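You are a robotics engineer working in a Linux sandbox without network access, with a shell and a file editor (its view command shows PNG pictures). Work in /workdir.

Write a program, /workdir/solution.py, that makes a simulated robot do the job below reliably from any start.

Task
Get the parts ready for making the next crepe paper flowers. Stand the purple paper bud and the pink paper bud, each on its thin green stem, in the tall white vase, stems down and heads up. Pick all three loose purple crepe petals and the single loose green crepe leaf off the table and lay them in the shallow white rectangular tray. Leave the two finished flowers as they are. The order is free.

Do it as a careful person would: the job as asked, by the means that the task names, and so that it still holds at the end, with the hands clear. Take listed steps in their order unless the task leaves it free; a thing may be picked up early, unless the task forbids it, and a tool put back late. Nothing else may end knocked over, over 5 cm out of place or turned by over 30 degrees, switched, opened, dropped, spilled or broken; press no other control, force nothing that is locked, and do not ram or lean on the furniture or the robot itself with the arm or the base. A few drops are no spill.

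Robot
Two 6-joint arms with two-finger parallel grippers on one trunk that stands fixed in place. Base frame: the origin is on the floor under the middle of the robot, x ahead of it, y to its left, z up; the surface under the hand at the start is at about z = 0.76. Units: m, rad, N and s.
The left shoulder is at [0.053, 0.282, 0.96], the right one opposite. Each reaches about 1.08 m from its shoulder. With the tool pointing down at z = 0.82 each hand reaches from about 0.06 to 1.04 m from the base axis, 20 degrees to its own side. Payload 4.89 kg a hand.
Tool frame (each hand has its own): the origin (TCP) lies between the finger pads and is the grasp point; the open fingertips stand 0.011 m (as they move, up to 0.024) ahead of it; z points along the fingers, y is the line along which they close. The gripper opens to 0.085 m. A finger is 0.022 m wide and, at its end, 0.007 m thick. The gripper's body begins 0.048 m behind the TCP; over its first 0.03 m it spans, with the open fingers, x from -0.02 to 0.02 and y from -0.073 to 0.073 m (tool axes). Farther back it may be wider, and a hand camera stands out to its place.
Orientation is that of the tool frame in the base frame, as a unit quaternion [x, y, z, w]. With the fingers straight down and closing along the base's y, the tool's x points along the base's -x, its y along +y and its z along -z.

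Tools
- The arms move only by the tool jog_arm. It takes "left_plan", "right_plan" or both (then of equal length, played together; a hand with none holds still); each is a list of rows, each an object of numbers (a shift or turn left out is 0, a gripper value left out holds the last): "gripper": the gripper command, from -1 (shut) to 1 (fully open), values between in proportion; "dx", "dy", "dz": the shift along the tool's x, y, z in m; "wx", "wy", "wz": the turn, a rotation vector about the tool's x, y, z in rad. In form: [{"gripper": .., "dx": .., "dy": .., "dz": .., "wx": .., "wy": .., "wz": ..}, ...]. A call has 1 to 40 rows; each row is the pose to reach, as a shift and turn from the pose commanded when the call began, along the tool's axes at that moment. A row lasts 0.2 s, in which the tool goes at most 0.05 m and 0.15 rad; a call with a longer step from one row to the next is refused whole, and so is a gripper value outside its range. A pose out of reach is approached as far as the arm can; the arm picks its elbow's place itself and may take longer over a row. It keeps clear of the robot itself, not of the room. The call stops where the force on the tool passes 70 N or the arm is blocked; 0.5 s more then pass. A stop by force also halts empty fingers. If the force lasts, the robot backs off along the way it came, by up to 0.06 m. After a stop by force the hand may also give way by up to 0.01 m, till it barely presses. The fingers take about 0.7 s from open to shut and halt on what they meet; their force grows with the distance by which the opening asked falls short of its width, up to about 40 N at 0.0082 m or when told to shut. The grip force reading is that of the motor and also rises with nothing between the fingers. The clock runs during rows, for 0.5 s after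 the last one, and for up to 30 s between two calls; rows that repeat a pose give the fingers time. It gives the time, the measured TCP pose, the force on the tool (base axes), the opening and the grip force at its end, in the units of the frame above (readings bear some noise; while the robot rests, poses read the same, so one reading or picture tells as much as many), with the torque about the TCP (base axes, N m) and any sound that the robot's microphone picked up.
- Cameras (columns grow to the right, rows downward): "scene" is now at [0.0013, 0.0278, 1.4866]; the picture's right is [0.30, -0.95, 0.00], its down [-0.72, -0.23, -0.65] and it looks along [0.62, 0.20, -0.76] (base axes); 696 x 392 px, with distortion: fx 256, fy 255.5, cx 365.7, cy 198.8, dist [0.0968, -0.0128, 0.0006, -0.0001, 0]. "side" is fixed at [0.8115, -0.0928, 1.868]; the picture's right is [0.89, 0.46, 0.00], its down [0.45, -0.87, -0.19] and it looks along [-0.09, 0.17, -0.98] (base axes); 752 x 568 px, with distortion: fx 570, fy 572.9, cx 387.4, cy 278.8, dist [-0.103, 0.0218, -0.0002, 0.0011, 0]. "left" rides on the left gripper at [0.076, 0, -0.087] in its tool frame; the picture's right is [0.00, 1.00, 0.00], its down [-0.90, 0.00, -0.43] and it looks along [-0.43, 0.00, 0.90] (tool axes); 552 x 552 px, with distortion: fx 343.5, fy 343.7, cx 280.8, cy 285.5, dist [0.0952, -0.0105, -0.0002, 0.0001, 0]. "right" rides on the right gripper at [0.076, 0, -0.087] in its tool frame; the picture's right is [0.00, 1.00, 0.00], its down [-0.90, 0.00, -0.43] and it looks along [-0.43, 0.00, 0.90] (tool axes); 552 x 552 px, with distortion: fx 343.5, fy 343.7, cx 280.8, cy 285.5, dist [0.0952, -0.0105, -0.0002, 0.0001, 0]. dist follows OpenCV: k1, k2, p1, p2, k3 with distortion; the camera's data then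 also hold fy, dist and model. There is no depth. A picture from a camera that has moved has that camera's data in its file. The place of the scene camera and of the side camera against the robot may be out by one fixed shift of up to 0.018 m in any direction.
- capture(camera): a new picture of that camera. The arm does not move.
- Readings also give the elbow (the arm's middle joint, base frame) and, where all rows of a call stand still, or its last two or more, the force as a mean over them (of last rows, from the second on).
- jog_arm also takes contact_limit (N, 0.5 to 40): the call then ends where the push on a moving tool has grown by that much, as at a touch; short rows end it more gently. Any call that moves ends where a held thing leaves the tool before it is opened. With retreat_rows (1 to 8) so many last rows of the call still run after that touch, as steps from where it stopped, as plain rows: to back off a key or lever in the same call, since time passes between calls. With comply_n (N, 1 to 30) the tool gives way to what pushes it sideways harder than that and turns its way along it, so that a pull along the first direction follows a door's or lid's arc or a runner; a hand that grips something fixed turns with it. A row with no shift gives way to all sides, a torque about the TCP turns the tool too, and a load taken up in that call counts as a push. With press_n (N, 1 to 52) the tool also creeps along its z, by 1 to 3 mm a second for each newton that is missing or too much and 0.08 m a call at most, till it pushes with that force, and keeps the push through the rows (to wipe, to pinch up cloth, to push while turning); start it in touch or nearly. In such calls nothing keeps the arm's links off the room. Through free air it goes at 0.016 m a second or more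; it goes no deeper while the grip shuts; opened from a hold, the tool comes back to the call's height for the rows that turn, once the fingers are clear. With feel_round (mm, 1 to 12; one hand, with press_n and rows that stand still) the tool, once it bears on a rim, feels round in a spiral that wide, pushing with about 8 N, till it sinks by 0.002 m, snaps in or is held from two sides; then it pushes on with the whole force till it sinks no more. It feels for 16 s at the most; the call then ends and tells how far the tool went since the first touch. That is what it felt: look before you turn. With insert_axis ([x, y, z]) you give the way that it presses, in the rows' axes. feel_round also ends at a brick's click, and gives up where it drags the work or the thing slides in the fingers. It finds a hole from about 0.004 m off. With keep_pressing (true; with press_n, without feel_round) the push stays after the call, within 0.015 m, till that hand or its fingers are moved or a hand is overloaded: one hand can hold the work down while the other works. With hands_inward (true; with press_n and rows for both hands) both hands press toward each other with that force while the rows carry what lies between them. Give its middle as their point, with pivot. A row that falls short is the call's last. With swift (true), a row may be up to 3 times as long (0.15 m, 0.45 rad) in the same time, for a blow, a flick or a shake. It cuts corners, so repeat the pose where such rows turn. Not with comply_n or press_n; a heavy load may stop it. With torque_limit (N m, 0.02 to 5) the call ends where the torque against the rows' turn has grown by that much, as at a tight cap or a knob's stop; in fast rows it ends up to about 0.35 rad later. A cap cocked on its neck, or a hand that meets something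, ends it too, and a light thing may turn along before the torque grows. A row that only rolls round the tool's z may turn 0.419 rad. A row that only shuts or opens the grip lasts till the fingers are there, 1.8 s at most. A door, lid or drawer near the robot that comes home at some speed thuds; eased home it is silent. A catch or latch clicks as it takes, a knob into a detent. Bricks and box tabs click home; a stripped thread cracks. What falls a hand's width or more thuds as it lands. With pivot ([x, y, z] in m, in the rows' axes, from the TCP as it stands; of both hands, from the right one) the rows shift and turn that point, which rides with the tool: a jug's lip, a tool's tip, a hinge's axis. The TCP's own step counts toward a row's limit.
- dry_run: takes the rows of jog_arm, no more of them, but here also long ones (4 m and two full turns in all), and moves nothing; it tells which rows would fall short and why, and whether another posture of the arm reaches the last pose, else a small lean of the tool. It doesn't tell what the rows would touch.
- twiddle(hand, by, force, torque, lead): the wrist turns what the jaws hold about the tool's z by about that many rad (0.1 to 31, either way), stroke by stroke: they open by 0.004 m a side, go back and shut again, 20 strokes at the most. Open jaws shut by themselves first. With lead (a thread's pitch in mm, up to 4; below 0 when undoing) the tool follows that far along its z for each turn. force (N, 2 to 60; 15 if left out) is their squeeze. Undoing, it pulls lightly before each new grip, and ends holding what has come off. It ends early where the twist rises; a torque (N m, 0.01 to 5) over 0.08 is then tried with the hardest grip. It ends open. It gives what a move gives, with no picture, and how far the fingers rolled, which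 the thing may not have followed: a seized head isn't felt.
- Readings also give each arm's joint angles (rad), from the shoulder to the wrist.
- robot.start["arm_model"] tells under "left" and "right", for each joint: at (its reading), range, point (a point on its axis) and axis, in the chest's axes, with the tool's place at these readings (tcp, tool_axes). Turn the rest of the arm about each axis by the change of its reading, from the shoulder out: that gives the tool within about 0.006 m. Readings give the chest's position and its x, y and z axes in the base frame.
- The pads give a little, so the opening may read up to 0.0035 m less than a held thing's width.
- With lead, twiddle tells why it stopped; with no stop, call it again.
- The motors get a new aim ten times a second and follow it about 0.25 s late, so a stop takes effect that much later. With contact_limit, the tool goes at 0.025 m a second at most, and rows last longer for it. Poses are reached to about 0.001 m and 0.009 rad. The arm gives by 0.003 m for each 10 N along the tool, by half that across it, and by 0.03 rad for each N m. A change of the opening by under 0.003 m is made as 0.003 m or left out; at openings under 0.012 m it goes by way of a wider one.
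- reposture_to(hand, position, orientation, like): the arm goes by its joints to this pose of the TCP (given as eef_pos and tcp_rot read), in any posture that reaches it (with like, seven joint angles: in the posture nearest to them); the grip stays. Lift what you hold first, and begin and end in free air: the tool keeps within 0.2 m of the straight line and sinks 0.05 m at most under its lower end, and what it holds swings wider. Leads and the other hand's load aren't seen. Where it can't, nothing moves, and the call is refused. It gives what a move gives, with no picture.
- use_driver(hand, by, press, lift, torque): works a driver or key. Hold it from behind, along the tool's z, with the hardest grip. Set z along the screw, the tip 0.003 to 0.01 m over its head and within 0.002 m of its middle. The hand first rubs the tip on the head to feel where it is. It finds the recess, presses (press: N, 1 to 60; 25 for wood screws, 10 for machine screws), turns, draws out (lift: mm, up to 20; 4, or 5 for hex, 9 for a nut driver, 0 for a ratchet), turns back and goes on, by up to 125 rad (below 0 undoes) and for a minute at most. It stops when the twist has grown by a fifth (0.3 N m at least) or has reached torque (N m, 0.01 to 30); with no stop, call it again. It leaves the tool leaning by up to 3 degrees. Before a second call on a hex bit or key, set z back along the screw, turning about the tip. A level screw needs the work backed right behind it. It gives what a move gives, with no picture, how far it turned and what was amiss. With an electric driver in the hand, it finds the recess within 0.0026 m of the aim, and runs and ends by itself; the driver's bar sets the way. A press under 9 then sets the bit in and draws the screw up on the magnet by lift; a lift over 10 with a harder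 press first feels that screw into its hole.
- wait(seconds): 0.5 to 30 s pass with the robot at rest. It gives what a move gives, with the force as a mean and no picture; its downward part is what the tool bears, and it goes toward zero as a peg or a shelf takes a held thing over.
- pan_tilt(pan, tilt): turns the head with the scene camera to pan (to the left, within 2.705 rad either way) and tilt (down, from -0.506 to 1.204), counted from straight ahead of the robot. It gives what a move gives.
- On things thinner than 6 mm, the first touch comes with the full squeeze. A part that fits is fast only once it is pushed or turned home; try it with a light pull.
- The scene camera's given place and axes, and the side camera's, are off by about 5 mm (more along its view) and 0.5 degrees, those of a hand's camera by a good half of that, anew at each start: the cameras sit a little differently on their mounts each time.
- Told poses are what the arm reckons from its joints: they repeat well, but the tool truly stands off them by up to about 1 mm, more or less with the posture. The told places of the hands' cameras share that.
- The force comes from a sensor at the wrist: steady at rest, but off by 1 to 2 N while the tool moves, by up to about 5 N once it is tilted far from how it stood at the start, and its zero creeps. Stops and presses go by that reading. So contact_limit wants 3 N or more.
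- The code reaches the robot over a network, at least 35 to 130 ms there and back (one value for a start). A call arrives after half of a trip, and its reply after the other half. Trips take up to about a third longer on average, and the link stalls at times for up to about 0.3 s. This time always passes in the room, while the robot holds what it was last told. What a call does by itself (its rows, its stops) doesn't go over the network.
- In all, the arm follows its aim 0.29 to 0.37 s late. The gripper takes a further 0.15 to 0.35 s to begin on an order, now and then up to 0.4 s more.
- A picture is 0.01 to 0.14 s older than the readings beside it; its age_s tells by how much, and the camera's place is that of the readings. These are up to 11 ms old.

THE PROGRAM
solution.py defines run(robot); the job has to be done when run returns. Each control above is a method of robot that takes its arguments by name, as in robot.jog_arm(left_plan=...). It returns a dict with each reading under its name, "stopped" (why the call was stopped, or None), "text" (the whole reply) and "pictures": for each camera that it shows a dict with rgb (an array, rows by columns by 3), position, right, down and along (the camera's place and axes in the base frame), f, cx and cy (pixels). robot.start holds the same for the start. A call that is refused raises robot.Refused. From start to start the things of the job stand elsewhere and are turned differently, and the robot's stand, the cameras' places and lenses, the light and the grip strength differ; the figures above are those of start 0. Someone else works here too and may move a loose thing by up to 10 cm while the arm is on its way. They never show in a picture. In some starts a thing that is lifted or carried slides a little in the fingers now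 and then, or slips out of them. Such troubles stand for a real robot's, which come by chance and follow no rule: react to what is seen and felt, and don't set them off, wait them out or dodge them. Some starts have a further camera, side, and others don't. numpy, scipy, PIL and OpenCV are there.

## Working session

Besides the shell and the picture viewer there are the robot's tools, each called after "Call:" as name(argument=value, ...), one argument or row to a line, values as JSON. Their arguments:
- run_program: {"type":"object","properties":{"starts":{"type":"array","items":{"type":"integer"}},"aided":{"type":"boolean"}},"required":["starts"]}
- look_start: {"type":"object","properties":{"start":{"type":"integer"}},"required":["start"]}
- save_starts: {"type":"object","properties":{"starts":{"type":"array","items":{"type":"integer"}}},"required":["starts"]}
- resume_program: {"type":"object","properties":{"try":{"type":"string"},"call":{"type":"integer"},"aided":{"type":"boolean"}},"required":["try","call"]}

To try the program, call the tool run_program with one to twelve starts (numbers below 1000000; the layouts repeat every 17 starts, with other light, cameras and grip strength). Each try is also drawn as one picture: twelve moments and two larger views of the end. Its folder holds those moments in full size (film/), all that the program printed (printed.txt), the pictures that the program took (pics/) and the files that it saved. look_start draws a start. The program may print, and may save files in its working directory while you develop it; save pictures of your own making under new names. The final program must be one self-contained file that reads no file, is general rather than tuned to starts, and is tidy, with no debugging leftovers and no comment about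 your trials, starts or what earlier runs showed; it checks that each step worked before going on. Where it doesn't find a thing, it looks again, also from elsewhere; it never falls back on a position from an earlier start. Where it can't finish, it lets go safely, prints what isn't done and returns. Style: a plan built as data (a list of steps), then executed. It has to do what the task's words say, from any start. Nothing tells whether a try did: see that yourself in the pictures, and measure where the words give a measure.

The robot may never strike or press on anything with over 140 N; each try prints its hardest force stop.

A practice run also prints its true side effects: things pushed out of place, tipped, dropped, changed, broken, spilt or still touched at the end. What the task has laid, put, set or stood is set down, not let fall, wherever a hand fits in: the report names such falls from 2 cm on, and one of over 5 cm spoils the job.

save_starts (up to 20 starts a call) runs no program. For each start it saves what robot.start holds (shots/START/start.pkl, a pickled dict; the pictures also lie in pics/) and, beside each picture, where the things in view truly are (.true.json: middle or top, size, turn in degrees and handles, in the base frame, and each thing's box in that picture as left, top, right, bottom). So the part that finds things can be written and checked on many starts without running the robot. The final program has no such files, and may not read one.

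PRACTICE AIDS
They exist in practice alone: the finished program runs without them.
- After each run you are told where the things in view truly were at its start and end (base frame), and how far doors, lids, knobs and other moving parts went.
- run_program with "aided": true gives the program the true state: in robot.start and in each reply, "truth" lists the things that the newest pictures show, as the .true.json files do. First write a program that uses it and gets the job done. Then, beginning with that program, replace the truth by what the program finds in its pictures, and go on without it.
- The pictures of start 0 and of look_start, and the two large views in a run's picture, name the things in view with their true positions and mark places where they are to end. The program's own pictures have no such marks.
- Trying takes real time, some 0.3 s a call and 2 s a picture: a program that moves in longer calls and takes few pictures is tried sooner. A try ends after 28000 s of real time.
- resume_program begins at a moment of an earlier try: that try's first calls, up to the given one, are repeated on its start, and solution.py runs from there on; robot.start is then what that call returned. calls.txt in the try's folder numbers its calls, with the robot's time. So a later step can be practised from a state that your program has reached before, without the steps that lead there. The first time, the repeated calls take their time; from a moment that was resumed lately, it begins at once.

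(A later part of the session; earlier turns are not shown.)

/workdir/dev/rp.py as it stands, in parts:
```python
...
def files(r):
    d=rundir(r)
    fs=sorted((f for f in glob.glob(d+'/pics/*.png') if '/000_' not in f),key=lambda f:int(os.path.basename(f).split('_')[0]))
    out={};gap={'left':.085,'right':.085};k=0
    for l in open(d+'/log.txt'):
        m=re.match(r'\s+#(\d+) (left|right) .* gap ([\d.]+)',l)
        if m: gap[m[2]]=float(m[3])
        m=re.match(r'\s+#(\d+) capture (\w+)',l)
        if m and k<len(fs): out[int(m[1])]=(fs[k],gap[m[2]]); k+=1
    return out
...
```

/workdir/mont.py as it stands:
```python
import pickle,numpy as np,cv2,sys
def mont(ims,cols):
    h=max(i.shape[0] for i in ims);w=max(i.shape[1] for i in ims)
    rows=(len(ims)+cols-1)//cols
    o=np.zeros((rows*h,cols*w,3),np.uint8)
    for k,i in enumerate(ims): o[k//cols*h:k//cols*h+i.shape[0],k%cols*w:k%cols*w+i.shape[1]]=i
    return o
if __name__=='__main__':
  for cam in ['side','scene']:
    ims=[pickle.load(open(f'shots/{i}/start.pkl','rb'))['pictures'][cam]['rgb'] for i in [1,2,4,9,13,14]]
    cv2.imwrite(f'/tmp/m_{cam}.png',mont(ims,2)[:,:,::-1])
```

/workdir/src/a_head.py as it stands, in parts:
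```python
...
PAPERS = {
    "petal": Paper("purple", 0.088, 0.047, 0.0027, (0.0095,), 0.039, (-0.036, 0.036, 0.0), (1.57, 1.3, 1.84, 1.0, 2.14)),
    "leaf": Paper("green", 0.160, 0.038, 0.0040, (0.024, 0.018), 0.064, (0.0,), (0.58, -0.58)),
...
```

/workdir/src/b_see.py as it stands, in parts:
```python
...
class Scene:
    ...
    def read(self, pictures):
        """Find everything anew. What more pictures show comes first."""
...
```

```bash
cd /workdir; sed -n 1,330p src/d_job.py
```

```text
# ---------------------------------------------------------------- choosing grasps

def on_table(point, x, z, opening):
    """The tool pose whose fingertips just touch the table, with the fingers' line through a point."""
    tool = pose(point, x, z)
    tips = grid([-FINGER_HALF, FINGER_HALF], either_way(opening / 2 + FINGER_THICKNESS), [finger_reach(opening)])
    return backed_off(tool, (placed(tool, tips)[:, 2].min() - TABLE) / tool[2, 2])


def plan_pinch(rig, hand, kind, piece, clutter, deeper=0.0, need=0.004):
    """The pose in which upright fingers stand astride an end of a piece; None if there is no room."""
    poses, costs = [], []
    for (bite, way), turn in product(zip(PAPERS[kind].bites, (1, -1)), either_way(0, 0.12, 0.25)):
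        inward = way * piece.axis
        x = turned(inward, UP, turn)
        pinch = end_of(piece, inward) + (bite + deeper) * inward
        poses.append(on_table(pinch - FINGER_HALF * x, x, -UP, AROUND_TIP))
        costs.append(5 * abs(turn) - way)
    k = cheapest(np.array(costs), rig.room_to_approach(hand, np.array(poses), AROUND_TIP, clutter), need)
    return None if k is None else poses[k]


def moved_by(piece, shift):
    return piece._replace(middle=piece.middle + shift, outline=piece.outline + shift)


def plan_slide(rig, hand, kind, piece, clutter):
    """Where the fingertips bear on a piece, and the shift that takes it to where it can be pinched."""
    def room_at(poses):
        return rig.room_to_approach(hand, poses, FINGERS_TOGETHER, clutter)

    def edge_room(shift):
        return clutter.room(balls(piece.outline + shift, 0.004))

    offsets = [0.22 * size * way for size, way in ((piece.width, np.cross(UP, piece.axis)), (piece.length, piece.axis))]
    poses, costs = [], []
    for offset, turn, lean in product([0 * UP, *offsets, *np.negative(offsets)], compass(12), either_way(0, 0.2, 0.4)):
        x = turned(piece.axis, UP, turn)
        spot = piece.middle + offset + np.sign(lean) * FINGER_HALF * x
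        poses.append(on_table(spot, x, np.tan(lean) * x - UP, FINGERS_TOGETHER))
        costs.append(15 * norm(offset) + 1.5 * abs(lean))
    poses = np.array(poses)
    costs, at_start = np.array(costs) + 0.1 * rig.twist(hand, poses), room_at(poses)
    for far in (0.04, 0.06, 0.08, 0.11):
        options = []
        for shift in far * heading(compass(16)):
            if max(np.mean(edge_room(part * shift) < 0) for part in (0.33, 0.66, 1)) > np.mean(edge_room(0) < 0):
                continue
            if plan_pinch(rig, hand, kind, moved_by(piece, shift), clutter, need=0.014) is None:
                continue
            halfway = rig.room(hand, shifted(poses, shift / 2), FINGERS_TOGETHER, clutter, alone=True)
            room = np.min([at_start, halfway, room_at(shifted(poses, shift))], axis=0)
            k = cheapest(costs, room, 0.002)
            if k is not None:
                gain = 60 * min(room[k], 0.014) + 10 * min(edge_room(shift).min(), 0.05)
                options.append((costs[k] - gain, poses[k], shift))
        if options:
            return min(options, key=lambda option: option[0])[1:]
    raise Failed("there is no room to take the piece or to slide it clear")


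def plan_laying(rig, hand, tray, count):
    """The pose in which the held piece rests in the tray, beside so many others of its kind."""
    kind, swing = rig.loads[hand]
    paper = PAPERS[kind]
    spot = tray.middle + paper.shifts[count % len(paper.shifts)] * heading(tray.yaw)
    leans = np.vstack([np.zeros(3), 0.22 * heading(compass(4))])
    poses, costs = [], []
    for (rank, turn), flip, lean in product(enumerate(paper.turns), (0, np.pi), leans):
        axis, x = heading(tray.yaw + turn + flip), heading(tray.yaw + turn + flip + swing)
        pinch = spot - (paper.middle - FINGER_HALF) * axis
        poses.append(shifted(on_table(pinch - FINGER_HALF * x, x, lean - UP, 0.0), (TRAY_FLOOR + 0.004) * UP))
        costs.append(abs(np.cos(turn) - np.cos(paper.turns[0])) + 0.05 * rank + 6 * norm(lean))
    poses = np.array(poses)
    turning = angle_between(poses[:, :3, 0], rig.pose(hand)[:3, 0])
    room = rig.room_to_approach(hand, poses, OFF_TIP)
    k = cheapest(np.array(costs) + 0.1 * rig.twist(hand, poses) + 0.2 * turning, room, 0.005)
    if k is None:
        raise Failed("there is no room for the hand at the tray")
    return poses[k]


def plan_way_in(rig, hand, hover):
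    """The pose beside the tray from which a piece is carried in, so low that it cannot fall far."""
    starts = shifted(np.repeat(hover[None], 12, axis=0), 0.15 * heading(compass(12)))
    room = np.min([rig.room(hand, poses) for poses in (starts, backed_off(starts, APPROACH), (starts + hover) / 2)], axis=0)
    k = cheapest(10 * span(origin(starts) - origin(rig.pose(hand))), room, 0.012)
    return hover if k is None else starts[k]


def plan_stem_grasp(rig, bud, clutter):
    """The hand to take a bud, and the pose in which its fingertips stand astride the stem, the camera toward its end.

    The other hand has to reach the vase. Leaning fingers close higher up, so the stem must lie high enough there.
    """
    choices = grid([0.118, 0.1, 0.08, 0.06], either_way(0, 0.09, 0.18, 0.225, 0.27, 0.32), either_way(0, 0.25))
    axis = unit(level(bud.axis))
    poses = np.array([on_table(on_bud(bud, along), -axis, turned(np.tan(pitch) * axis - UP, axis, roll), AROUND_STEM)
                      for along, roll, pitch in choices])
    tip_height = (AROUND_STEM / 2 + FINGER_THICKNESS) * np.abs(np.sin(choices[:, 1]))
    under_stem = on_bud(bud, choices[:, 0])[:, 2] - TABLE - tip_height
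    costs = np.abs(choices - choices[0]) @ [10, 4, 5] + 600 * np.maximum(0.004 - under_stem, 0)
    hands = [hand for hand in HANDS if plan_insertion(rig, OTHER[hand], HIGH_GRIP)] or HANDS
    costs = [costs + 2 * span(middle_of(bud) - rig.arms[hand].base) for hand in hands]
    room = [rig.room_to_approach(hand, poses, AROUND_STEM, clutter) for hand in hands]
    k = cheapest(np.ravel(costs), np.ravel(room), 0.004)
    if k is None:
        raise Failed("neither hand gets at the stem")
    return hands[k // len(poses)], poses[k % len(poses)]


def grip_at(along, pitch, depth):
    """A bud in the tool frame, held at this point of its stem by fingers that slant toward the stem's end."""
    axis = -np.array([np.cos(pitch), 0.0, np.sin(pitch)])
    return Bud(depth * UP - along * axis, axis)


LOW_GRIP, HIGH_GRIP = grip_at(0.11, 0.0, 0.012), grip_at(0.17, np.pi / 4, 0.016)


def held_at(grip):
    """How far from the end of its stem a bud passes between the fingers."""
    return -grip.end[0] / grip.axis[0]


def holding(grip, bud, facing):
    """The tool pose that holds a bud so, with the fingers pointing this way round its stem."""
    return pose(bud.end, facing, bud.axis) @ np.linalg.inv(pose(grip.end, UP, grip.axis))


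def grip_seen(tool, bud):
    """A bud in the frame of the tool that holds it, midway between the fingers."""
    end, axis = bud_in(np.linalg.inv(tool), bud)
    return Bud(end * [1, 0, 1], unit(axis * [1, 0, 1]))


def plan_handover(rig, giver, new_grip):
    """The pose in which one hand offers its bud upright, and the way that the other hand faces to take it."""
    taker, grip = OTHER[giver], rig.loads[giver].grip
    places = grid([0.62, 0.55, 0.69], either_way(0, 0.08, 0.16), TABLE + np.array([0.29, 0.25, 0.34]))
    facings = {hand: heading(-SIDE[hand] * 0.96) for hand in HANDS}
    offers = holding(grip, Bud(places, UP), facings[giver])
    takes = holding(new_grip, Bud(places, UP), facings[taker])
    room = np.min([rig.room(hand, backed_off(poses, back), WIDE, slack=0.05, alone=True)
                   for hand, poses in ((giver, offers), (taker, takes)) for back in (0, 0.13)], axis=0)
    nearest = np.minimum(span(places - rig.scene.vase), span(places - rig.scene.tray.middle))
    k = cheapest(2 * norm(places - places[0]) - 5 * np.minimum(nearest, 0.18), room, 0.02)
    if k is None:
        raise Failed("there is no room to pass the bud from hand to hand")
    return offers[k], facings[taker]


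def sunk_in_vase(grip, vase, facing, side):
    """The bud leaning a little to one side, as deep in the vase as the fingers' room in the mouth allows."""
    axis = unit(UP + 0.04 * facing + 0.07 * side * np.cross(UP, facing))
    mouth = vase + VASE_HEIGHT * UP
    depths, aheads = grid(VASE_HEIGHT - VASE_FLOOR - np.arange(0.002, 0.12, 0.002), np.arange(0, 0.009, 0.001)).T
    ends = mouth + np.outer(aheads, facing) - np.outer(depths, axis)
    rim = placed(np.linalg.inv(holding(grip, Bud(ends, axis), facing)), mouth + VASE_MOUTH * heading(compass(72)))
    rim[..., :2] = np.abs(rim[..., :2])
    room = norm(np.maximum(rim - [FINGER_HALF, OFF_STEM / 2 + FINGER_THICKNESS, FINGER_REACH], 0)).min(axis=1)
    return Bud(ends[np.argmax(depths + 10 * np.minimum(room, 0.0045) + 0.1 * np.minimum(room, 0.01))], axis)


def over_vase(bud, depth):
    """A bud that stands in the vase, drawn out along its stem till its end is so far below the rim."""
    return Bud(on_bud(bud, (TABLE + VASE_HEIGHT - depth - bud.end[2]) / bud.axis[2]), bud.axis)


def side_views(facing, side):
    """Lines of sight across a held bud, the best one first."""
    turns, slopes, distances = grid(1.5 + np.array(either_way(*np.arange(24) * 0.13)), (0.7, 0.5, 0.95, 1.3), (0.5, 0.42, 0.34)).T
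    sights = unit(heading(bearing(facing) - side * turns) - np.outer(slopes, UP))
    return (distances[:, None] * sights)[np.abs(sights @ np.cross(UP, facing)) > 0.5]


def plan_insertion(rig, hand, grip):
    """The way to face and the side to lean to, away from a bud that is in the vase already; None if out of reach."""
    scene, options = rig.scene, []
    straight = bearing(scene.vase - rig.arms[hand].base)
    for turn, side in product(either_way(0, 0.25, 0.5, 0.75, 1.0), (1, -1)):
        facing = heading(straight + turn)
        bud = sunk_in_vase(grip, scene.vase, facing, side)
        low, high = holding(grip, bud, facing), holding(grip, over_vase(bud, -0.025), facing)
        stand_off = shifted(high, -0.14 * facing)
        links, reached = rig.arms[hand].links(np.array([low, backed_off(low, APPROACH), high, stand_off]))
        if not reached.all() or scene.room(links).min() < 0.02:
            continue
        own = np.vstack([hand_balls(OFF_STEM), load_balls(Load("purple bud", grip))])
        own = np.vstack([balls_in(tool, own) for tool in (low, shifted(low, 0.04 * UP))])
        gap = min([np.min(norm(own[:, :3] - scene.vase - head) - own[:, 3]) - HEAD_RADIUS
                   for head in scene.heads.values()] + [0.008])
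        options.append((abs(turn + 0.3 * SIDE[hand]) - 80 * gap, facing, side))
    return min(options, key=lambda option: option[0])[1:] if options else None


# ---------------------------------------------------------------- the job

class Job:
    """The steps of the plan. Each looks before it acts, checks what it did, and raises Failed if that is amiss."""

    def __init__(self, robot):
        self.scene = Scene()
        self.rig = Rig(robot, self.scene)
        self.laid, self.covered = Counter(), Counter()
        self.troubles = []
        self.surveyed = False

    # Finding things

    def survey(self, wanted=None):
        """Look over the table, and from further places till the vase, the tray and a wanted thing are found."""
        scene, rig = self.scene, self.rig
        pictures = [rig.look_down(hand, np.array([[x, y, TABLE]]), 0.55) for hand, x, y in SURVEY]
        scene.read(pictures)
        for hand, x, y in SEARCH:
            if scene.vase is not None and scene.tray is not None and (wanted is None or scene.loose[wanted]):
                break
            rig.park(OTHER[hand])
            pictures.append(rig.look_down(hand, np.array([[x, y, TABLE]]), 0.48))
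            scene.read(pictures)
        if scene.vase is None or scene.tray is None:
            raise Failed("the vase and the tray are not both to be seen")
        self.surveyed = True

    def true_up_camera(self, hand):
        """Find how far a camera sits off its told place: the tray seems to shift when the hand turns round."""
        if self.scene.tray is None:
            self.survey()
        self.surveyed = False
        self.rig.park(OTHER[hand])
        middles, axes = [], []
        for roll in (-1.5, 1.5):
            self.look_at_tray(hand, 0.36, [roll])
            middles.append(self.scene.tray.middle[:2])
            axes.append(self.rig.pose(hand)[:2, :2])
        error = np.linalg.solve(axes[0] - axes[1], middles[1] - middles[0])
        if norm(error) > 0.013:
            raise Failed("the tray did not stay in its place")
        self.rig.camera_errors[hand][:2] += error

    def next_loose(self, kind):
        if not (self.surveyed and self.scene.loose[kind]):
            self.survey(kind)
        if not self.scene.loose[kind]:
            raise Missing(f"no loose {kind} is to be seen")
        loose = self.scene.loose[kind]
        thing = loose.pop(int(np.argmin([self.tries_at(thing) for thing in loose])))
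        self.troubles.append(middle_of(thing))
        return thing

    def tries_at(self, thing):
        return sum(span(place - middle_of(thing)) < 0.03 for place in self.troubles)

    def find_again(self, picture, kind, thing, within):
        def distance(found):
            return span(middle_of(found) - middle_of(thing))

        nearest = min(self.scene.loose_in(picture, kind), key=distance, default=None)
        return nearest if nearest is not None and distance(nearest) < within else None

    def look_closer(self, hand, kind, thing):
        """A loose thing as it lies now, and what is round it."""
        targets = outline_of(thing)[::len(outline_of(thing)) // 8]
        picture = self.rig.look_down(hand, targets, 0.38, either_way(0, 1.2, 2.2))
        self.scene.follow_vase(picture)
        thing = self.find_again(picture, kind, thing, MOVED_AT_MOST)
        if thing is None:
            raise Failed(f"the {kind} is no longer where it was")
        own = thing.outline if kind in PAPERS else outline_of(thing)[:, None] + 0.005 * heading(compass(4))
        return thing, Clutter(picture, self.scene.tray, own.reshape(-1, 3))

    def land(self, hand, tool):
        """Bring the fingertips down on the table."""
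        self.rig.move(hand, backed_off(tool, 0.016))
        below = backed_off(tool, -0.008)
        if self.rig.feel(hand, below) > 0.0125 and self.rig.feel(hand, below) > 0.016:
            raise Failed("the fingers met something above the table")

    def lift(self, hand):
        self.rig.move(hand, backed_off(self.rig.pose(hand), APPROACH), pace=0.02)

    # Petals and the leaf

    def lay_in_tray(self, kind):
        piece = self.next_loose(kind)
        hands = sorted(HANDS, key=lambda hand: span(piece.middle - self.rig.arms[hand].base))
        hand = hands[int(self.tries_at(piece) % 3 == 0)]
        self.rig.park(OTHER[hand])
        self.take_piece(hand, kind, piece)
        self.lay_piece(hand, kind)
        self.check_tray(hand, kind)

    def take_piece(self, hand, kind, piece):
        """Pinch a piece and lift it. The bite is deeper after a miss, and where the piece lies arched."""
        rig, misses = self.rig, self.tries_at(piece) - 1
        for _ in range(LOOKS):
            piece, clutter = self.look_closer(hand, kind, piece)
            deeper = 0.003 * min(misses, 4) + 0.4 * max(0.92 * PAPERS[kind].width - piece.width, 0.0)
            tool, shift = plan_pinch(rig, hand, kind, piece, clutter, deeper), None
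            if tool is None:
                tool, shift = plan_slide(rig, hand, kind, piece, clutter)
            rig.travel(hand, backed_off(tool, APPROACH), AROUND_TIP if shift is None else FINGERS_TOGETHER)
            if not lies_still(rig.see(hand), kind, piece):
                continue
            self.land(hand, tool)
            if shift is None:
                return self.pinch(hand, kind)
            self.slide(hand, shift)
            piece = moved_by(piece, shift)
        raise Failed(f"the {kind} does not come to lie where it can be taken")

    def slide(self, hand, shift):
        start = self.rig.pose(hand)
        self.rig.move(hand, shifted(start, shift), pace=0.01, press_n=PRESS, insert_axis=(-start[2, :3]).tolist())
        self.lift(hand)

    def pinch(self, hand, kind):
        rig = self.rig
        rig.set_jaws(hand, 0.0, stages=2, press_n=PRESS)
        rig.move(hand, backed_off(rig.pose(hand), 0.018), pace=0.0045, contact_limit=SNAG)
        rig.loads[hand] = Load(kind, 0.0)
        self.lift(hand)
        self.check_piece(hand)

    def check_piece(self, hand):
        kind = self.rig.loads[hand].kind
        swing = find_held_piece(self.rig.see(hand), kind, self.rig.pose(hand))
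        if swing is None:
            raise Failed(f"the {kind} is not between the fingers")
```

```bash
cd /workdir; sed -n 331,800p src/d_job.py; cat dev/log.py
```

```text
        self.rig.loads[hand] = Load(kind, swing)

    def look_at_tray(self, hand, distance=0.42, rolls=(0.0,)):
        picture = self.rig.look_down(hand, tray_rim(self.scene.tray)[0][::4], distance, rolls)
        tray = find_tray([picture], self.scene.tray.middle)
        if tray is None:
            raise Failed("the tray is no longer where it was")
        self.keep_tray(tray)
        self.scene.follow_vase(picture)
        return picture

    def keep_tray(self, tray):
        """Take a new place for the tray, with its ends told apart as before."""
        self.scene.tray = tray._replace(yaw=tray.yaw + np.pi * round((self.scene.tray.yaw - tray.yaw) / np.pi))

    def lay_piece(self, hand, kind):
        rig, scene = self.rig, self.scene
        tool = plan_laying(rig, hand, scene.tray, self.laid[kind])
        for _ in range(LOOKS):
            rig.travel(hand, plan_way_in(rig, hand, backed_off(tool, HOVER)))
            self.check_piece(hand)
            stopped = rig.follow(hand, between(rig.pose(hand), backed_off(tool, HOVER), 0.025))
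            picture = rig.see(hand)
            if stopped or find_held_piece(picture, kind, rig.pose(hand)) is None:
                return self.let_go(hand, OFF_TIP)
            tray = find_tray([picture], scene.tray.middle)
            if tray is None:
                self.look_at_tray(hand)
            else:
                self.keep_tray(tray)
            aimed, tool = tool, plan_laying(rig, hand, scene.tray, self.laid[kind])
            if tray is not None and span(origin(tool) - origin(aimed)) < 0.03 and tool[:3, 0] @ aimed[:3, 0] > 0.96:
                return self.set_down(hand, tool, OFF_TIP)
        raise Failed("the tray does not stay in view")

    def check_tray(self, hand, kind):
        """More of the tray must be covered in the colour of this kind than before."""
        paper, picture = PAPERS[kind], self.look_at_tray(hand)
        floor = self.scene.tray.middle + grid(steps(0.11, 0.002), steps(0.11, 0.002), [2 * TRAY_FLOOR])
        covered = picture.sample(picture.masks[paper.colour], floor[in_tray(self.scene.tray, floor)]).sum() * 0.002 ** 2
        if covered < self.covered[kind] + 0.15 * paper.area:
            raise Failed(f"the {kind} is not to be seen in the tray")
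        self.covered[kind] = covered
        self.laid[kind] += 1

    def set_down(self, hand, tool, opening):
        """Lower a load till it is down or the hand touches, let go, and draw back."""
        rig = self.rig
        rig.move(hand, backed_off(tool, 0.02))
        if rig.feel(hand, tool) > 0.003:
            rig.move(hand, backed_off(rig.pose(hand), 0.003))
        self.let_go(hand, opening)

    def let_go(self, hand, opening):
        self.rig.set_jaws(hand, opening)
        self.rig.loads[hand] = None
        self.lift(hand)

    # Buds

    def stand_in_vase(self, kind):
        rig = self.rig
        hand = self.take_bud(kind, self.next_loose(kind))
        for _ in range(LOOKS):
            hand = self.pass_bud(hand)
            if held_at(rig.loads[hand].grip) > 0.14 and self.insert_bud(hand):
                return self.check_vase(kind)
        raise Failed(f"the {kind} does not stay in a grip that lets it reach the bottom of the vase")

    def take_bud(self, kind, bud):
        """Pick a bud up by its stem. Returns the hand that holds it."""
        rig = self.rig
        hand, _ = plan_stem_grasp(rig, bud, None)
        for _ in range(LOOKS):
            rig.park(OTHER[hand])
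            bud, clutter = self.look_closer(hand, kind, bud)
            hand, tool = plan_stem_grasp(rig, bud, clutter)
            rig.park(OTHER[hand])
            rig.travel(hand, backed_off(tool, APPROACH), WIDE)
            closer = self.find_again(rig.see(hand), kind, bud, 0.012)
            if closer is None:
                continue
            along = held_at(grip_seen(tool, bud))
            tool = shifted(tool, level(on_bud(closer, along) - on_bud(bud, along)))
            rig.set_jaws(hand, AROUND_STEM)
            self.land(hand, tool)
            rig.set_jaws(hand, 0.0)
            rig.loads[hand] = Load(kind, grip_seen(rig.pose(hand), closer))
            self.check_stem(hand)
            self.lift(hand)
            self.check_stem(hand)
            return hand
        raise Failed(f"the {kind} does not stay where it was seen")

    def holds_stem(self, hand):
        return 1.3 * STEM_RADIUS < self.rig.opening(hand) < 5 * STEM_RADIUS

    def check_stem(self, hand):
        if not self.holds_stem(hand):
            raise Failed(f"the {hand} hand has no stem between its fingers")

    def measure_grip(self, hand, picture):
        """The bud in a hand, as the other hand's camera shows it."""
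        self.check_stem(hand)
        kind, tool = self.rig.loads[hand].kind, self.rig.pose(hand)
        for bud in find_buds(picture, kind, origin(tool), tool[:3, 1], 0.1):
            grip = grip_seen(tool, bud)
            if norm(np.cross(grip.end - 0.013 * UP, grip.axis)) < 0.03:
                self.rig.loads[hand] = Load(kind, grip)
                return bud_in(tool, grip)
        raise Failed(f"the {kind} is not to be seen in the {hand} hand")

    def pass_bud(self, giver):
        """Pass the bud on: from low on its stem to just below its head, or back. Returns the hand that holds it."""
        rig, taker = self.rig, OTHER[giver]
        rig.park(taker)
        for _ in range(LOOKS):
            kind, grip = rig.loads[giver]
            new_grip = HIGH_GRIP if held_at(grip) < 0.135 else LOW_GRIP
            offer, facing = plan_handover(rig, giver, new_grip)
            rig.travel(giver, offer)
            rig.travel(taker, backed_off(holding(new_grip, bud_in(offer, grip), facing), 0.13), WIDE)
            bud = self.measure_grip(giver, rig.see(taker))
            take = holding(new_grip, bud, facing)
            if bud.axis[2] > 0.97 and rig.arms[taker].links(take[None])[1][0]:
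                break
            rig.park(taker)
        else:
            raise Failed("the bud does not stay upright in the fingers")
        rig.move(taker, backed_off(take, 0.08), 0.035)
        rig.move(taker, backed_off(take, 0.03))
        if rig.feel(taker, take) > 0.005 and rig.feel(taker, take) > 0.005:
            raise Failed("the hands met before the stem was between the fingers")
        rig.set_jaws(taker, 0.0)
        self.check_stem(taker)
        rig.set_jaws(giver, 0.03)
        rig.loads[giver], rig.loads[taker] = None, Load(kind, new_grip)
        rig.move(giver, backed_off(rig.pose(giver), 0.13))
        self.check_stem(taker)
        return taker

    def insert_bud(self, hand):
        """Lower the held bud into the vase and let go. False if it is held too low on its stem for that."""
        rig, scene, watcher = self.rig, self.scene, OTHER[hand]
        for _ in range(LOOKS):
            rig.park(watcher)
            way = plan_insertion(rig, hand, rig.loads[hand].grip)
            if way is None:
                raise Failed(f"the {hand} hand does not reach over the vase")
            facing, side = way

            def tool_at(depth=None):
                grip = rig.loads[hand].grip
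                bud = sunk_in_vase(grip, scene.vase, facing, side)
                return holding(grip, bud if depth is None else over_vase(bud, depth), facing)

            rig.travel(hand, shifted(tool_at(-0.025), -0.14 * facing))
            from_behind = rig.see(hand)
            if not self.vase_stays([from_behind]):
                continue
            rig.move(hand, tool_at(-0.025))
            head = on_bud(bud_in(rig.pose(hand), rig.loads[hand].grip), HEAD_MIDDLE + steps(0.012, 0.012))
            from_aside = rig.look(watcher, np.vstack([head, scene.vase + 0.1 * UP]),
                                  side_views(facing, SIDE[watcher]), either_way(0, 0.6))
            self.measure_grip(hand, from_aside)
            if not (self.vase_stays([from_aside]) and self.vase_stays([from_behind, from_aside])):
                continue
            if sunk_in_vase(rig.loads[hand].grip, scene.vase, facing, side).end[2] > TABLE + VASE_FLOOR + 0.017:
                return False
            rig.move(hand, tool_at(-0.015))
            left_to_go = rig.feel(hand, tool_at(0.05))
            bud = self.measure_grip(hand, rig.see(watcher))
            if left_to_go > 0.01 or span(over_vase(bud, 0.0).end - scene.vase) > VASE_MOUTH:
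                rig.move(hand, tool_at(-0.025))
                continue
            rig.move(hand, tool_at(0.12), pace=0.015)
            if rig.feel(hand, tool_at()) > 0.008:
                rig.feel(hand, tool_at())
            self.check_stem(hand)
            self.let_go(hand, OFF_STEM)
            rig.set_jaws(hand, WIDE)
            return True
        raise Failed("the stem does not find the mouth of the vase")

    def vase_stays(self, pictures):
        """Find the vase in new pictures. False if it has to be approached anew."""
        before, found = self.scene.vase, find_vase(pictures, self.scene.vase)
        if found is None:
            return len(pictures) == 1
        self.scene.vase = found
        return span(found - before) < 0.02

    def check_vase(self, kind):
        pictures = [self.rig.see(hand) for hand in HANDS]
        for other in (kind, *self.scene.heads):
            head = find_head(pictures, other, self.scene.vase)
            if head is not None:
                self.scene.heads[other] = head
        if kind not in self.scene.heads:
            raise Failed(f"the head of the {kind} is not to be seen over the vase")

    # Trying, and getting clear after a failure

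    def attempt(self, step):
        for _ in range(TRIES_PER_STEP):
            try:
                getattr(self, step.action)(step.thing)
                return True
            except (Failed, self.rig.robot.Refused) as trouble:
                print(f"{step.thing}: {trouble}")
                if isinstance(trouble, Missing):
                    break
                self.surveyed = False
                self.get_clear()
        return False

    def get_clear(self):
        """Set down whatever the hands still hold, and bring them up and away."""
        for action in (self.draw_back, self.put_back, self.rig.park):
            for hand in sorted(HANDS, key=lambda hand: self.rig.loads[hand] is not None):
                try:
                    action(hand)
                except (Failed, self.rig.robot.Refused) as trouble:
                    print(f"{hand} hand: {trouble}")

    def draw_back(self, hand):
        rig, load = self.rig, self.rig.loads[hand]
        if load and load.kind in BUDS and not self.holds_stem(hand):
            rig.loads[hand] = load = None
        if load is None and rig.opening(hand) < OFF_STEM - 0.002:
            rig.set_jaws(hand, OFF_STEM)
        tool = rig.pose(hand)
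        if tool[2, 3] < TABLE + APPROACH or (load is None and rig.room(hand, tool[None])[0] < 0.01):
            self.lift(hand)
        if load and load.kind in PAPERS and find_held_piece(rig.see(hand), load.kind, rig.pose(hand)) is None:
            rig.set_jaws(hand, OFF_TIP)
            rig.loads[hand] = None

    def put_back(self, hand):
        """Lay a load on a bare part of the table."""
        rig, load = self.rig, self.rig.loads[hand]
        if load is None:
            return
        rig.park(OTHER[hand])
        middle = np.array([0.64, 0.1 * SIDE[hand], TABLE])
        clutter = Clutter(rig.look_down(hand, middle[None], 0.56), self.scene.tray)
        choices = grid(steps(0.12, 0.04), steps(0.24, 0.04), compass(8))
        spots, axes = middle + level(choices), heading(choices[:, 2])
        if load.kind in PAPERS:
            poses = pose(spots + (FINGER_REACH + 0.003) * UP, axes, -UP)
        else:
            poses = holding(load.grip, Bud(spots - axes * BUD_LENGTH / 2 + HEAD_RADIUS * UP, axes), -UP)
        room = rig.room_to_approach(hand, poses, WIDE, clutter)
        k = cheapest(3 * span(choices) + 0.2 * rig.twist(hand, poses), room, 0.015)
        if k is None:
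            raise Failed(f"there is no bare place for the {load.kind}")
        rig.travel(hand, backed_off(poses[k], APPROACH))
        self.set_down(hand, poses[k], OFF_TIP)

    def left_to_do(self, failed):
        """The steps that do not hold, by a fresh look at the whole table."""
        try:
            self.survey()
        except (Failed, self.rig.robot.Refused) as trouble:
            print(trouble)
            return failed
        counts = Counter(failed) | Counter({step: len(self.scene.loose[step.thing]) for step in PLAN})
        return list(counts.elements())


def run(robot):
    job, to_do = Job(robot), PLAN
    for step in PREPARATION:
        job.attempt(step)
    for _ in range(ROUNDS):
        to_do = job.left_to_do([step for step in to_do if not job.attempt(step)])
        if not to_do:
            break
    job.get_clear()
    for step in to_do:
        print(f"Not done: {step.action.replace('_', ' ')}: {step.thing}")
    if not to_do:
        print("The petals and the leaf lie in the tray, and both buds stand in the vase.")


# ---- dev logging
import functools, time, traceback
np.set_printoptions(precision=4, suppress=True, linewidth=200)
_LOG = []
_N = [0]
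def _log(*a):
    if not _LOG: _LOG.append(open('log.txt', 'w'))
    print(*a, file=_LOG[0], flush=True)
def _short(v):
    if isinstance(v, Piece): return f'Piece({v.middle[:2]},{np.degrees(bearing(v.axis)):.0f}deg,{v.length*1000:.0f}x{v.width*1000:.0f})'
    if isinstance(v, Bud): return f'Bud({v.end},{v.axis})'
    if isinstance(v, np.ndarray) and v.shape == (4, 4): return f'Pose({v[:3,3]},x{v[:3,0].round(2)},z{v[:3,2].round(2)})'
    if isinstance(v, (tuple, list)) and not isinstance(v, Tray): return '[' + ', '.join(_short(x) for x in v[:6]) + ']'
    if isinstance(v, (Picture, Clutter, Rig, Job, Scene)): return '.'
    if isinstance(v, np.ndarray) and v.size > 9: return f'arr{v.shape}'
    return str(v)
def _wrap(f, name, pre):
    @functools.wraps(f)
    def g(*a, **k):
        if pre: _log('>>', name, _short(a))
        t = time.process_time()
        r = f(*a, **k)
        if not pre or r is not None: _log('  =', name, _short(r), '(%.1fs)' % (time.process_time() - t))
        return r
    return g
for _n in ('plan_squeeze_', 'plan_slide', 'plan_laying', 'plan_stem_grasp', 'plan_handover', 'plan_insertion', 'find_vase', 'find_tray', 'find_head', 'find_held_piece', 'plan_x'):
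    if _n in globals(): globals()[_n] = _wrap(globals()[_n], _n, False)
for _n, _f in list(vars(Job).items()):
    if callable(_f) and not _n.startswith('_') and _n not in ('holds_stem', 'check_stem', 'keep_tray', 'tries_at', 'find_again'): setattr(Job, _n, _wrap(_f, _n, True))
class _Spy:
    def __init__(s, r): s.r = r; s.start = r.start; s.Refused = r.Refused
    def __getattr__(s, name):
        def call(**k):
            _N[0] += 1
            try: r = getattr(s.r, name)(**k)
            except s.Refused as e: _log('   REFUSED', e); raise
            if name == 'capture':
                _log('   #%d capture' % _N[0], k['camera'])
                for t in r.get('truth', []): _log('        truth', t['name'], t['centre'], {q: t[q] for q in ('yaw', 'tilt', 'lies_open', 'foot_top_z') if q in t})
            else:
                for h in HANDS:
                    if h + '_plan' in k: _log('   #%d' % _N[0], h, len(k[h + '_plan']), 'rows', {q: v for q, v in k.items() if 'plan' not in q and q != 'insert_axis'} or '', 't', r['t'], r[h + '_eef_pos'], 'gap', r[h + '_finger_gap'], 'F', r[h + '_contact_force'], (r['stopped'] or '')[:150])
            if 'sound' in r and r['sound']: _log('      sound', r['sound'])
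            return r
        return call
_run = run
class _Abort(Exception): pass
_F = [0]
_gc = Job.get_clear
def _get_clear(self):
    import sys
    e = sys.exc_info()[1]
    if e is not None:
        _log('!! FAILED', repr(e)); _F[0] += 1
        if _F[0] > _MAXF: raise _Abort()
    _gc(self)
Job.get_clear = _get_clear
_MAXF = 5
_tu = Job.true_up_camera
def _true_up(self, hand):
    _tu(self, hand); _log('  camera error', hand, self.rig.camera_errors[hand])
Job.true_up_camera = _true_up
_ct = Job.check_tray
def _check_tray(self, hand, kind):
    _ct(self, hand, kind); _log('  covered', {k: round(v / PAPERS[k].area, 2) for k, v in self.covered.items()})
Job.check_tray = _check_tray
def run(robot):
    try: _run(_Spy(robot))
    except _Abort: print('ABORT')
```

```bash
cd /workdir; ls runs/017_start5 runs/017_start5/film; cat dev/rq.py; cat build.sh; grep -n "check_tray" -A4 runs/017_start5/log.txt | grep capture
```

```text
runs/017_start5:
calls.txt
film
film.png
log.txt
pics
printed.txt
solution.py

runs/017_start5/film:
00_0s.png
01_21s.png
02_53s.png
03_78s.png
04_98s.png
05_117s.png
06_148s.png
07_181s.png
08_215s.png
09_254s.png
10_317s.png
11_362s.png
"""rq.py cols scale RUN:call,call ... -> montage"""
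import sys,cv2
sys.path[:0]=['/workdir','/workdir/dev']
import rp
from mont import mont
ims=[]; sc=float(sys.argv[2])
for a in sys.argv[3:]:
    r,cs=a.split(':'); F=rp.files('/workdir/runs/'+r)
    for c in cs.split(','):
        c=int(c)
        while c not in F: c-=1
        i=cv2.resize(cv2.imread(F[c][0]),None,fx=sc,fy=sc,interpolation=cv2.INTER_AREA)
        cv2.putText(i,f'{r} #{c}',(3,14),0,0.5,(0,255,255),1); ims.append(i)
cv2.imwrite('/tmp/m.png',mont(ims,int(sys.argv[1])))
#!/bin/bash
cd /workdir
cat src/a_head.py src/b_see.py src/c_move.py src/d_job.py > dev/sol.py
if [ "$1" = final ]; then cp dev/sol.py solution.py; else cat dev/sol.py dev/log.py $1 > solution.py; fi
273-   #53 capture right
454-   #86 capture right
588-   #109 capture left
718-   #132 capture left
```

View /workdir/runs/017_start5/film.png

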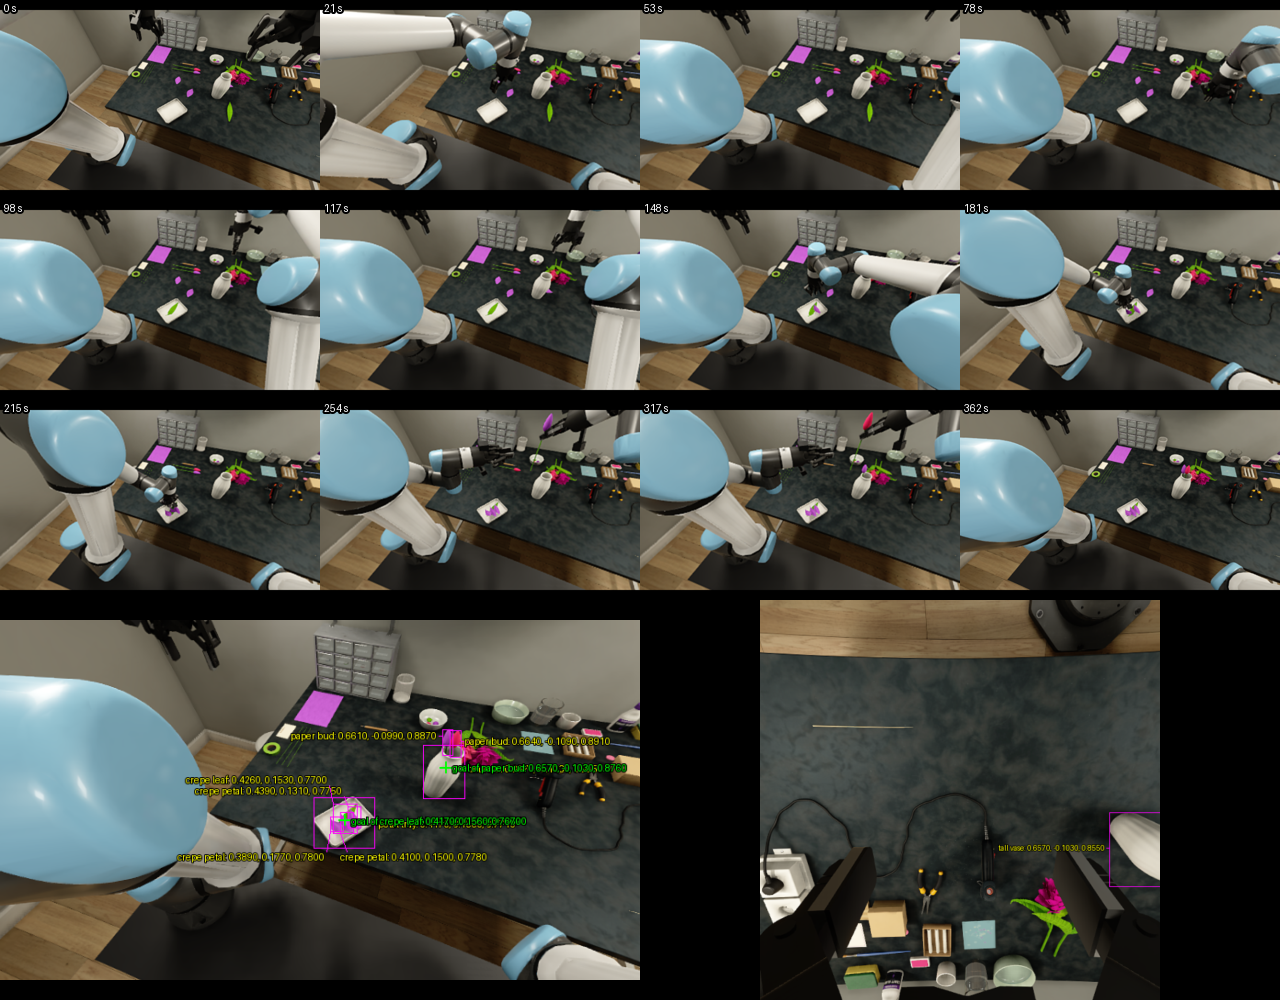

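```bash
cd /workdir; args=""; for s in 0 1 3 5 9 13; do c=$(grep -n "check_tray" -A6 runs/017_start$s/log.txt | grep capture | tail -1 | sed 's/.*#\([0-9]*\) .*/\1/'); args="$args 017_start$s:$c"; done; echo $args; python dev/rq.py 3 1.0 $args; python - <<'E'
import cv2,numpy as np
m=cv2.imread('/tmp/m.png'); print(m.shape)
ims=[]
for r in range(2):
    row=[]
    for c in range(3):
        i=m[r*m.shape[0]//2:(r+1)*m.shape[0]//2, c*m.shape[1]//3:(c+1)*m.shape[1]//3]
        row.append(cv2.resize(i[180:390,175:385],None,fx=2.2,fy=2.2,interpolation=cv2.INTER_CUBIC))
    ims.append(np.hstack(row))
cv2.imwrite('/tmp/m.png',np.vstack(ims))
E
```

```text
017_start0:140 017_start1:134 017_start3:145 017_start5:132 017_start9:132 017_start13:127
(1104, 1656, 3)
```

View /tmp/m.png

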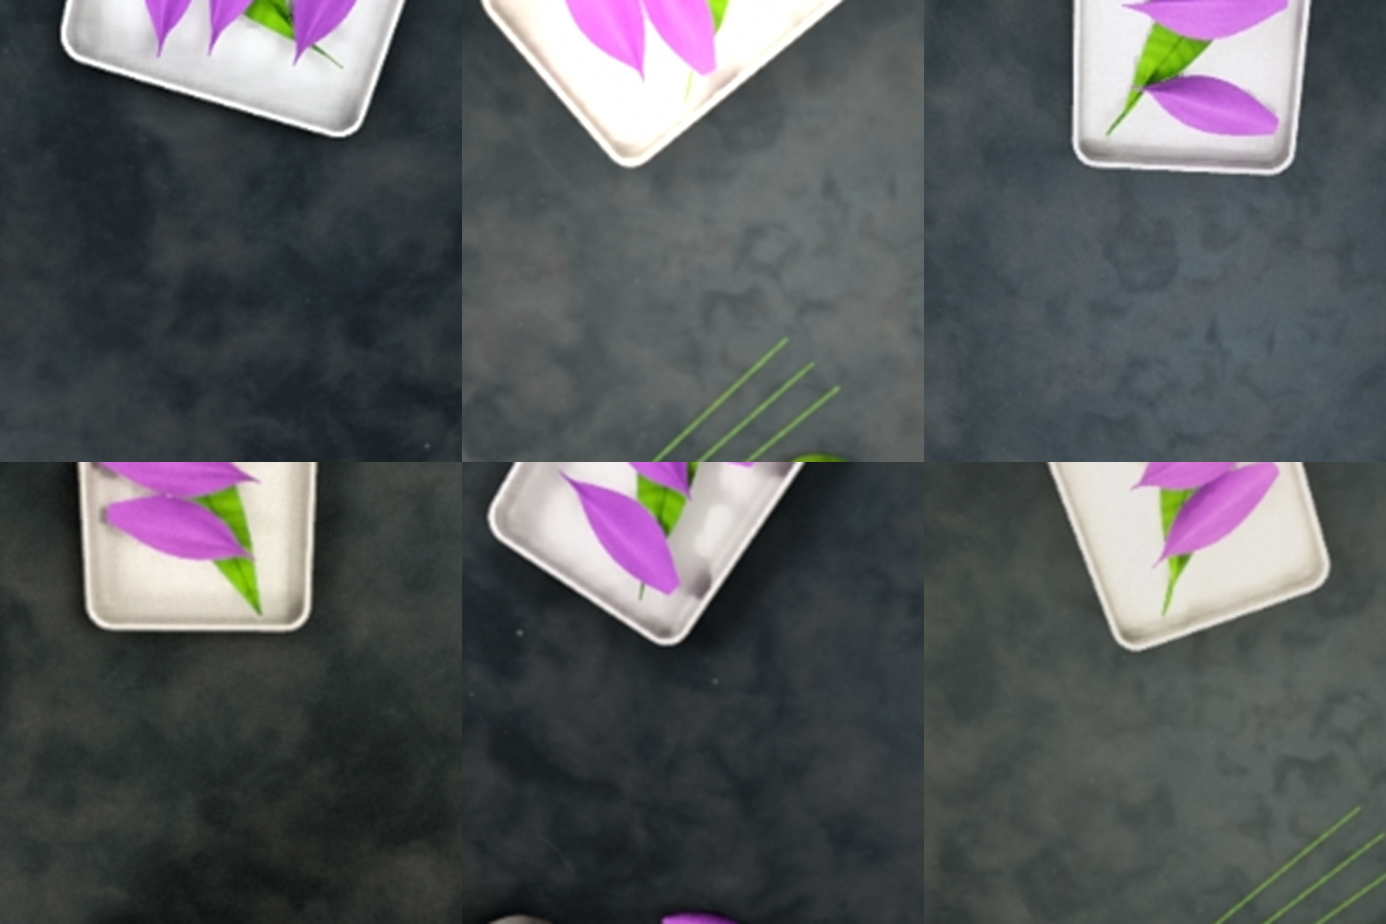

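```bash
cd /workdir; cat > dev/trays.py <<'E'
"""trays.py RUNPREFIX -> montage of the last check_tray picture of each start"""
import sys,glob,re,cv2,numpy as np
sys.path[:0]=['/workdir','/workdir/dev']
import rp
from mont import mont
ims=[]
for d in sorted(glob.glob('/workdir/runs/'+sys.argv[1]+'_*')):
    t=open(d+'/log.txt').read()
    if '>> check_tray' not in t: continue
    t=t[t.rindex('>> check_tray'):]
    c=int(re.search(r'#(\d+) capture',t).group(1)); F=rp.files(d)
    i=cv2.imread(F[c][0])[110:330,170:390]
    i=cv2.resize(i,None,fx=1.8,fy=1.8,interpolation=cv2.INTER_CUBIC)
    cv2.putText(i,d.split('/')[-1],(3,14),0,0.5,(0,255,255),1); ims.append(i)
cv2.imwrite('/tmp/m.png',mont(ims,3 if len(ims)<7 else 4))
E
python dev/trays.py 017
```

```text
(no output)
```

View /tmp/m.png

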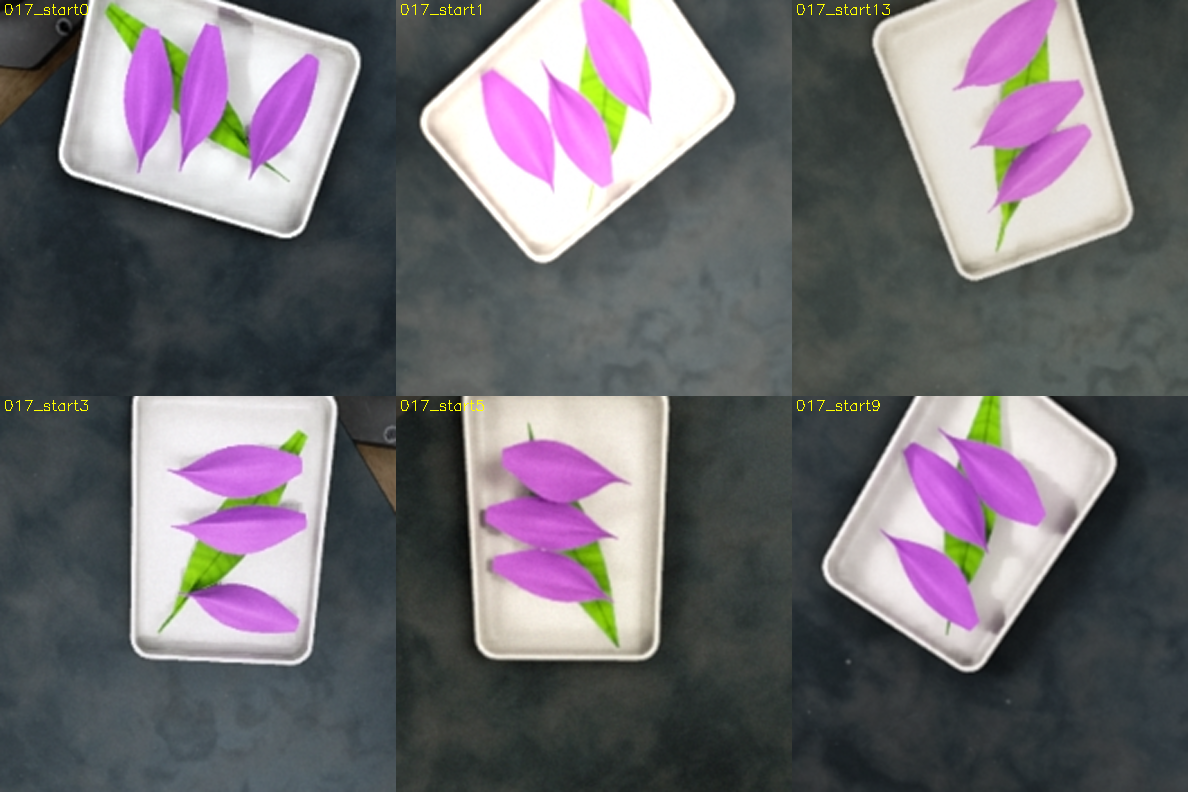

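```bash
cd /workdir; sed -i 's/(0.0095,), 0.039,/(0.0095,), 0.042,/' src/a_head.py; ./build.sh; grep -n "0.042, (-" solution.py
```

```text
53:    "petal": Paper("purple", 0.088, 0.047, 0.0027, (0.0095,), 0.042, (-0.036, 0.036, 0.0), (1.57, 1.3, 1.84, 1.0, 2.14)),
```

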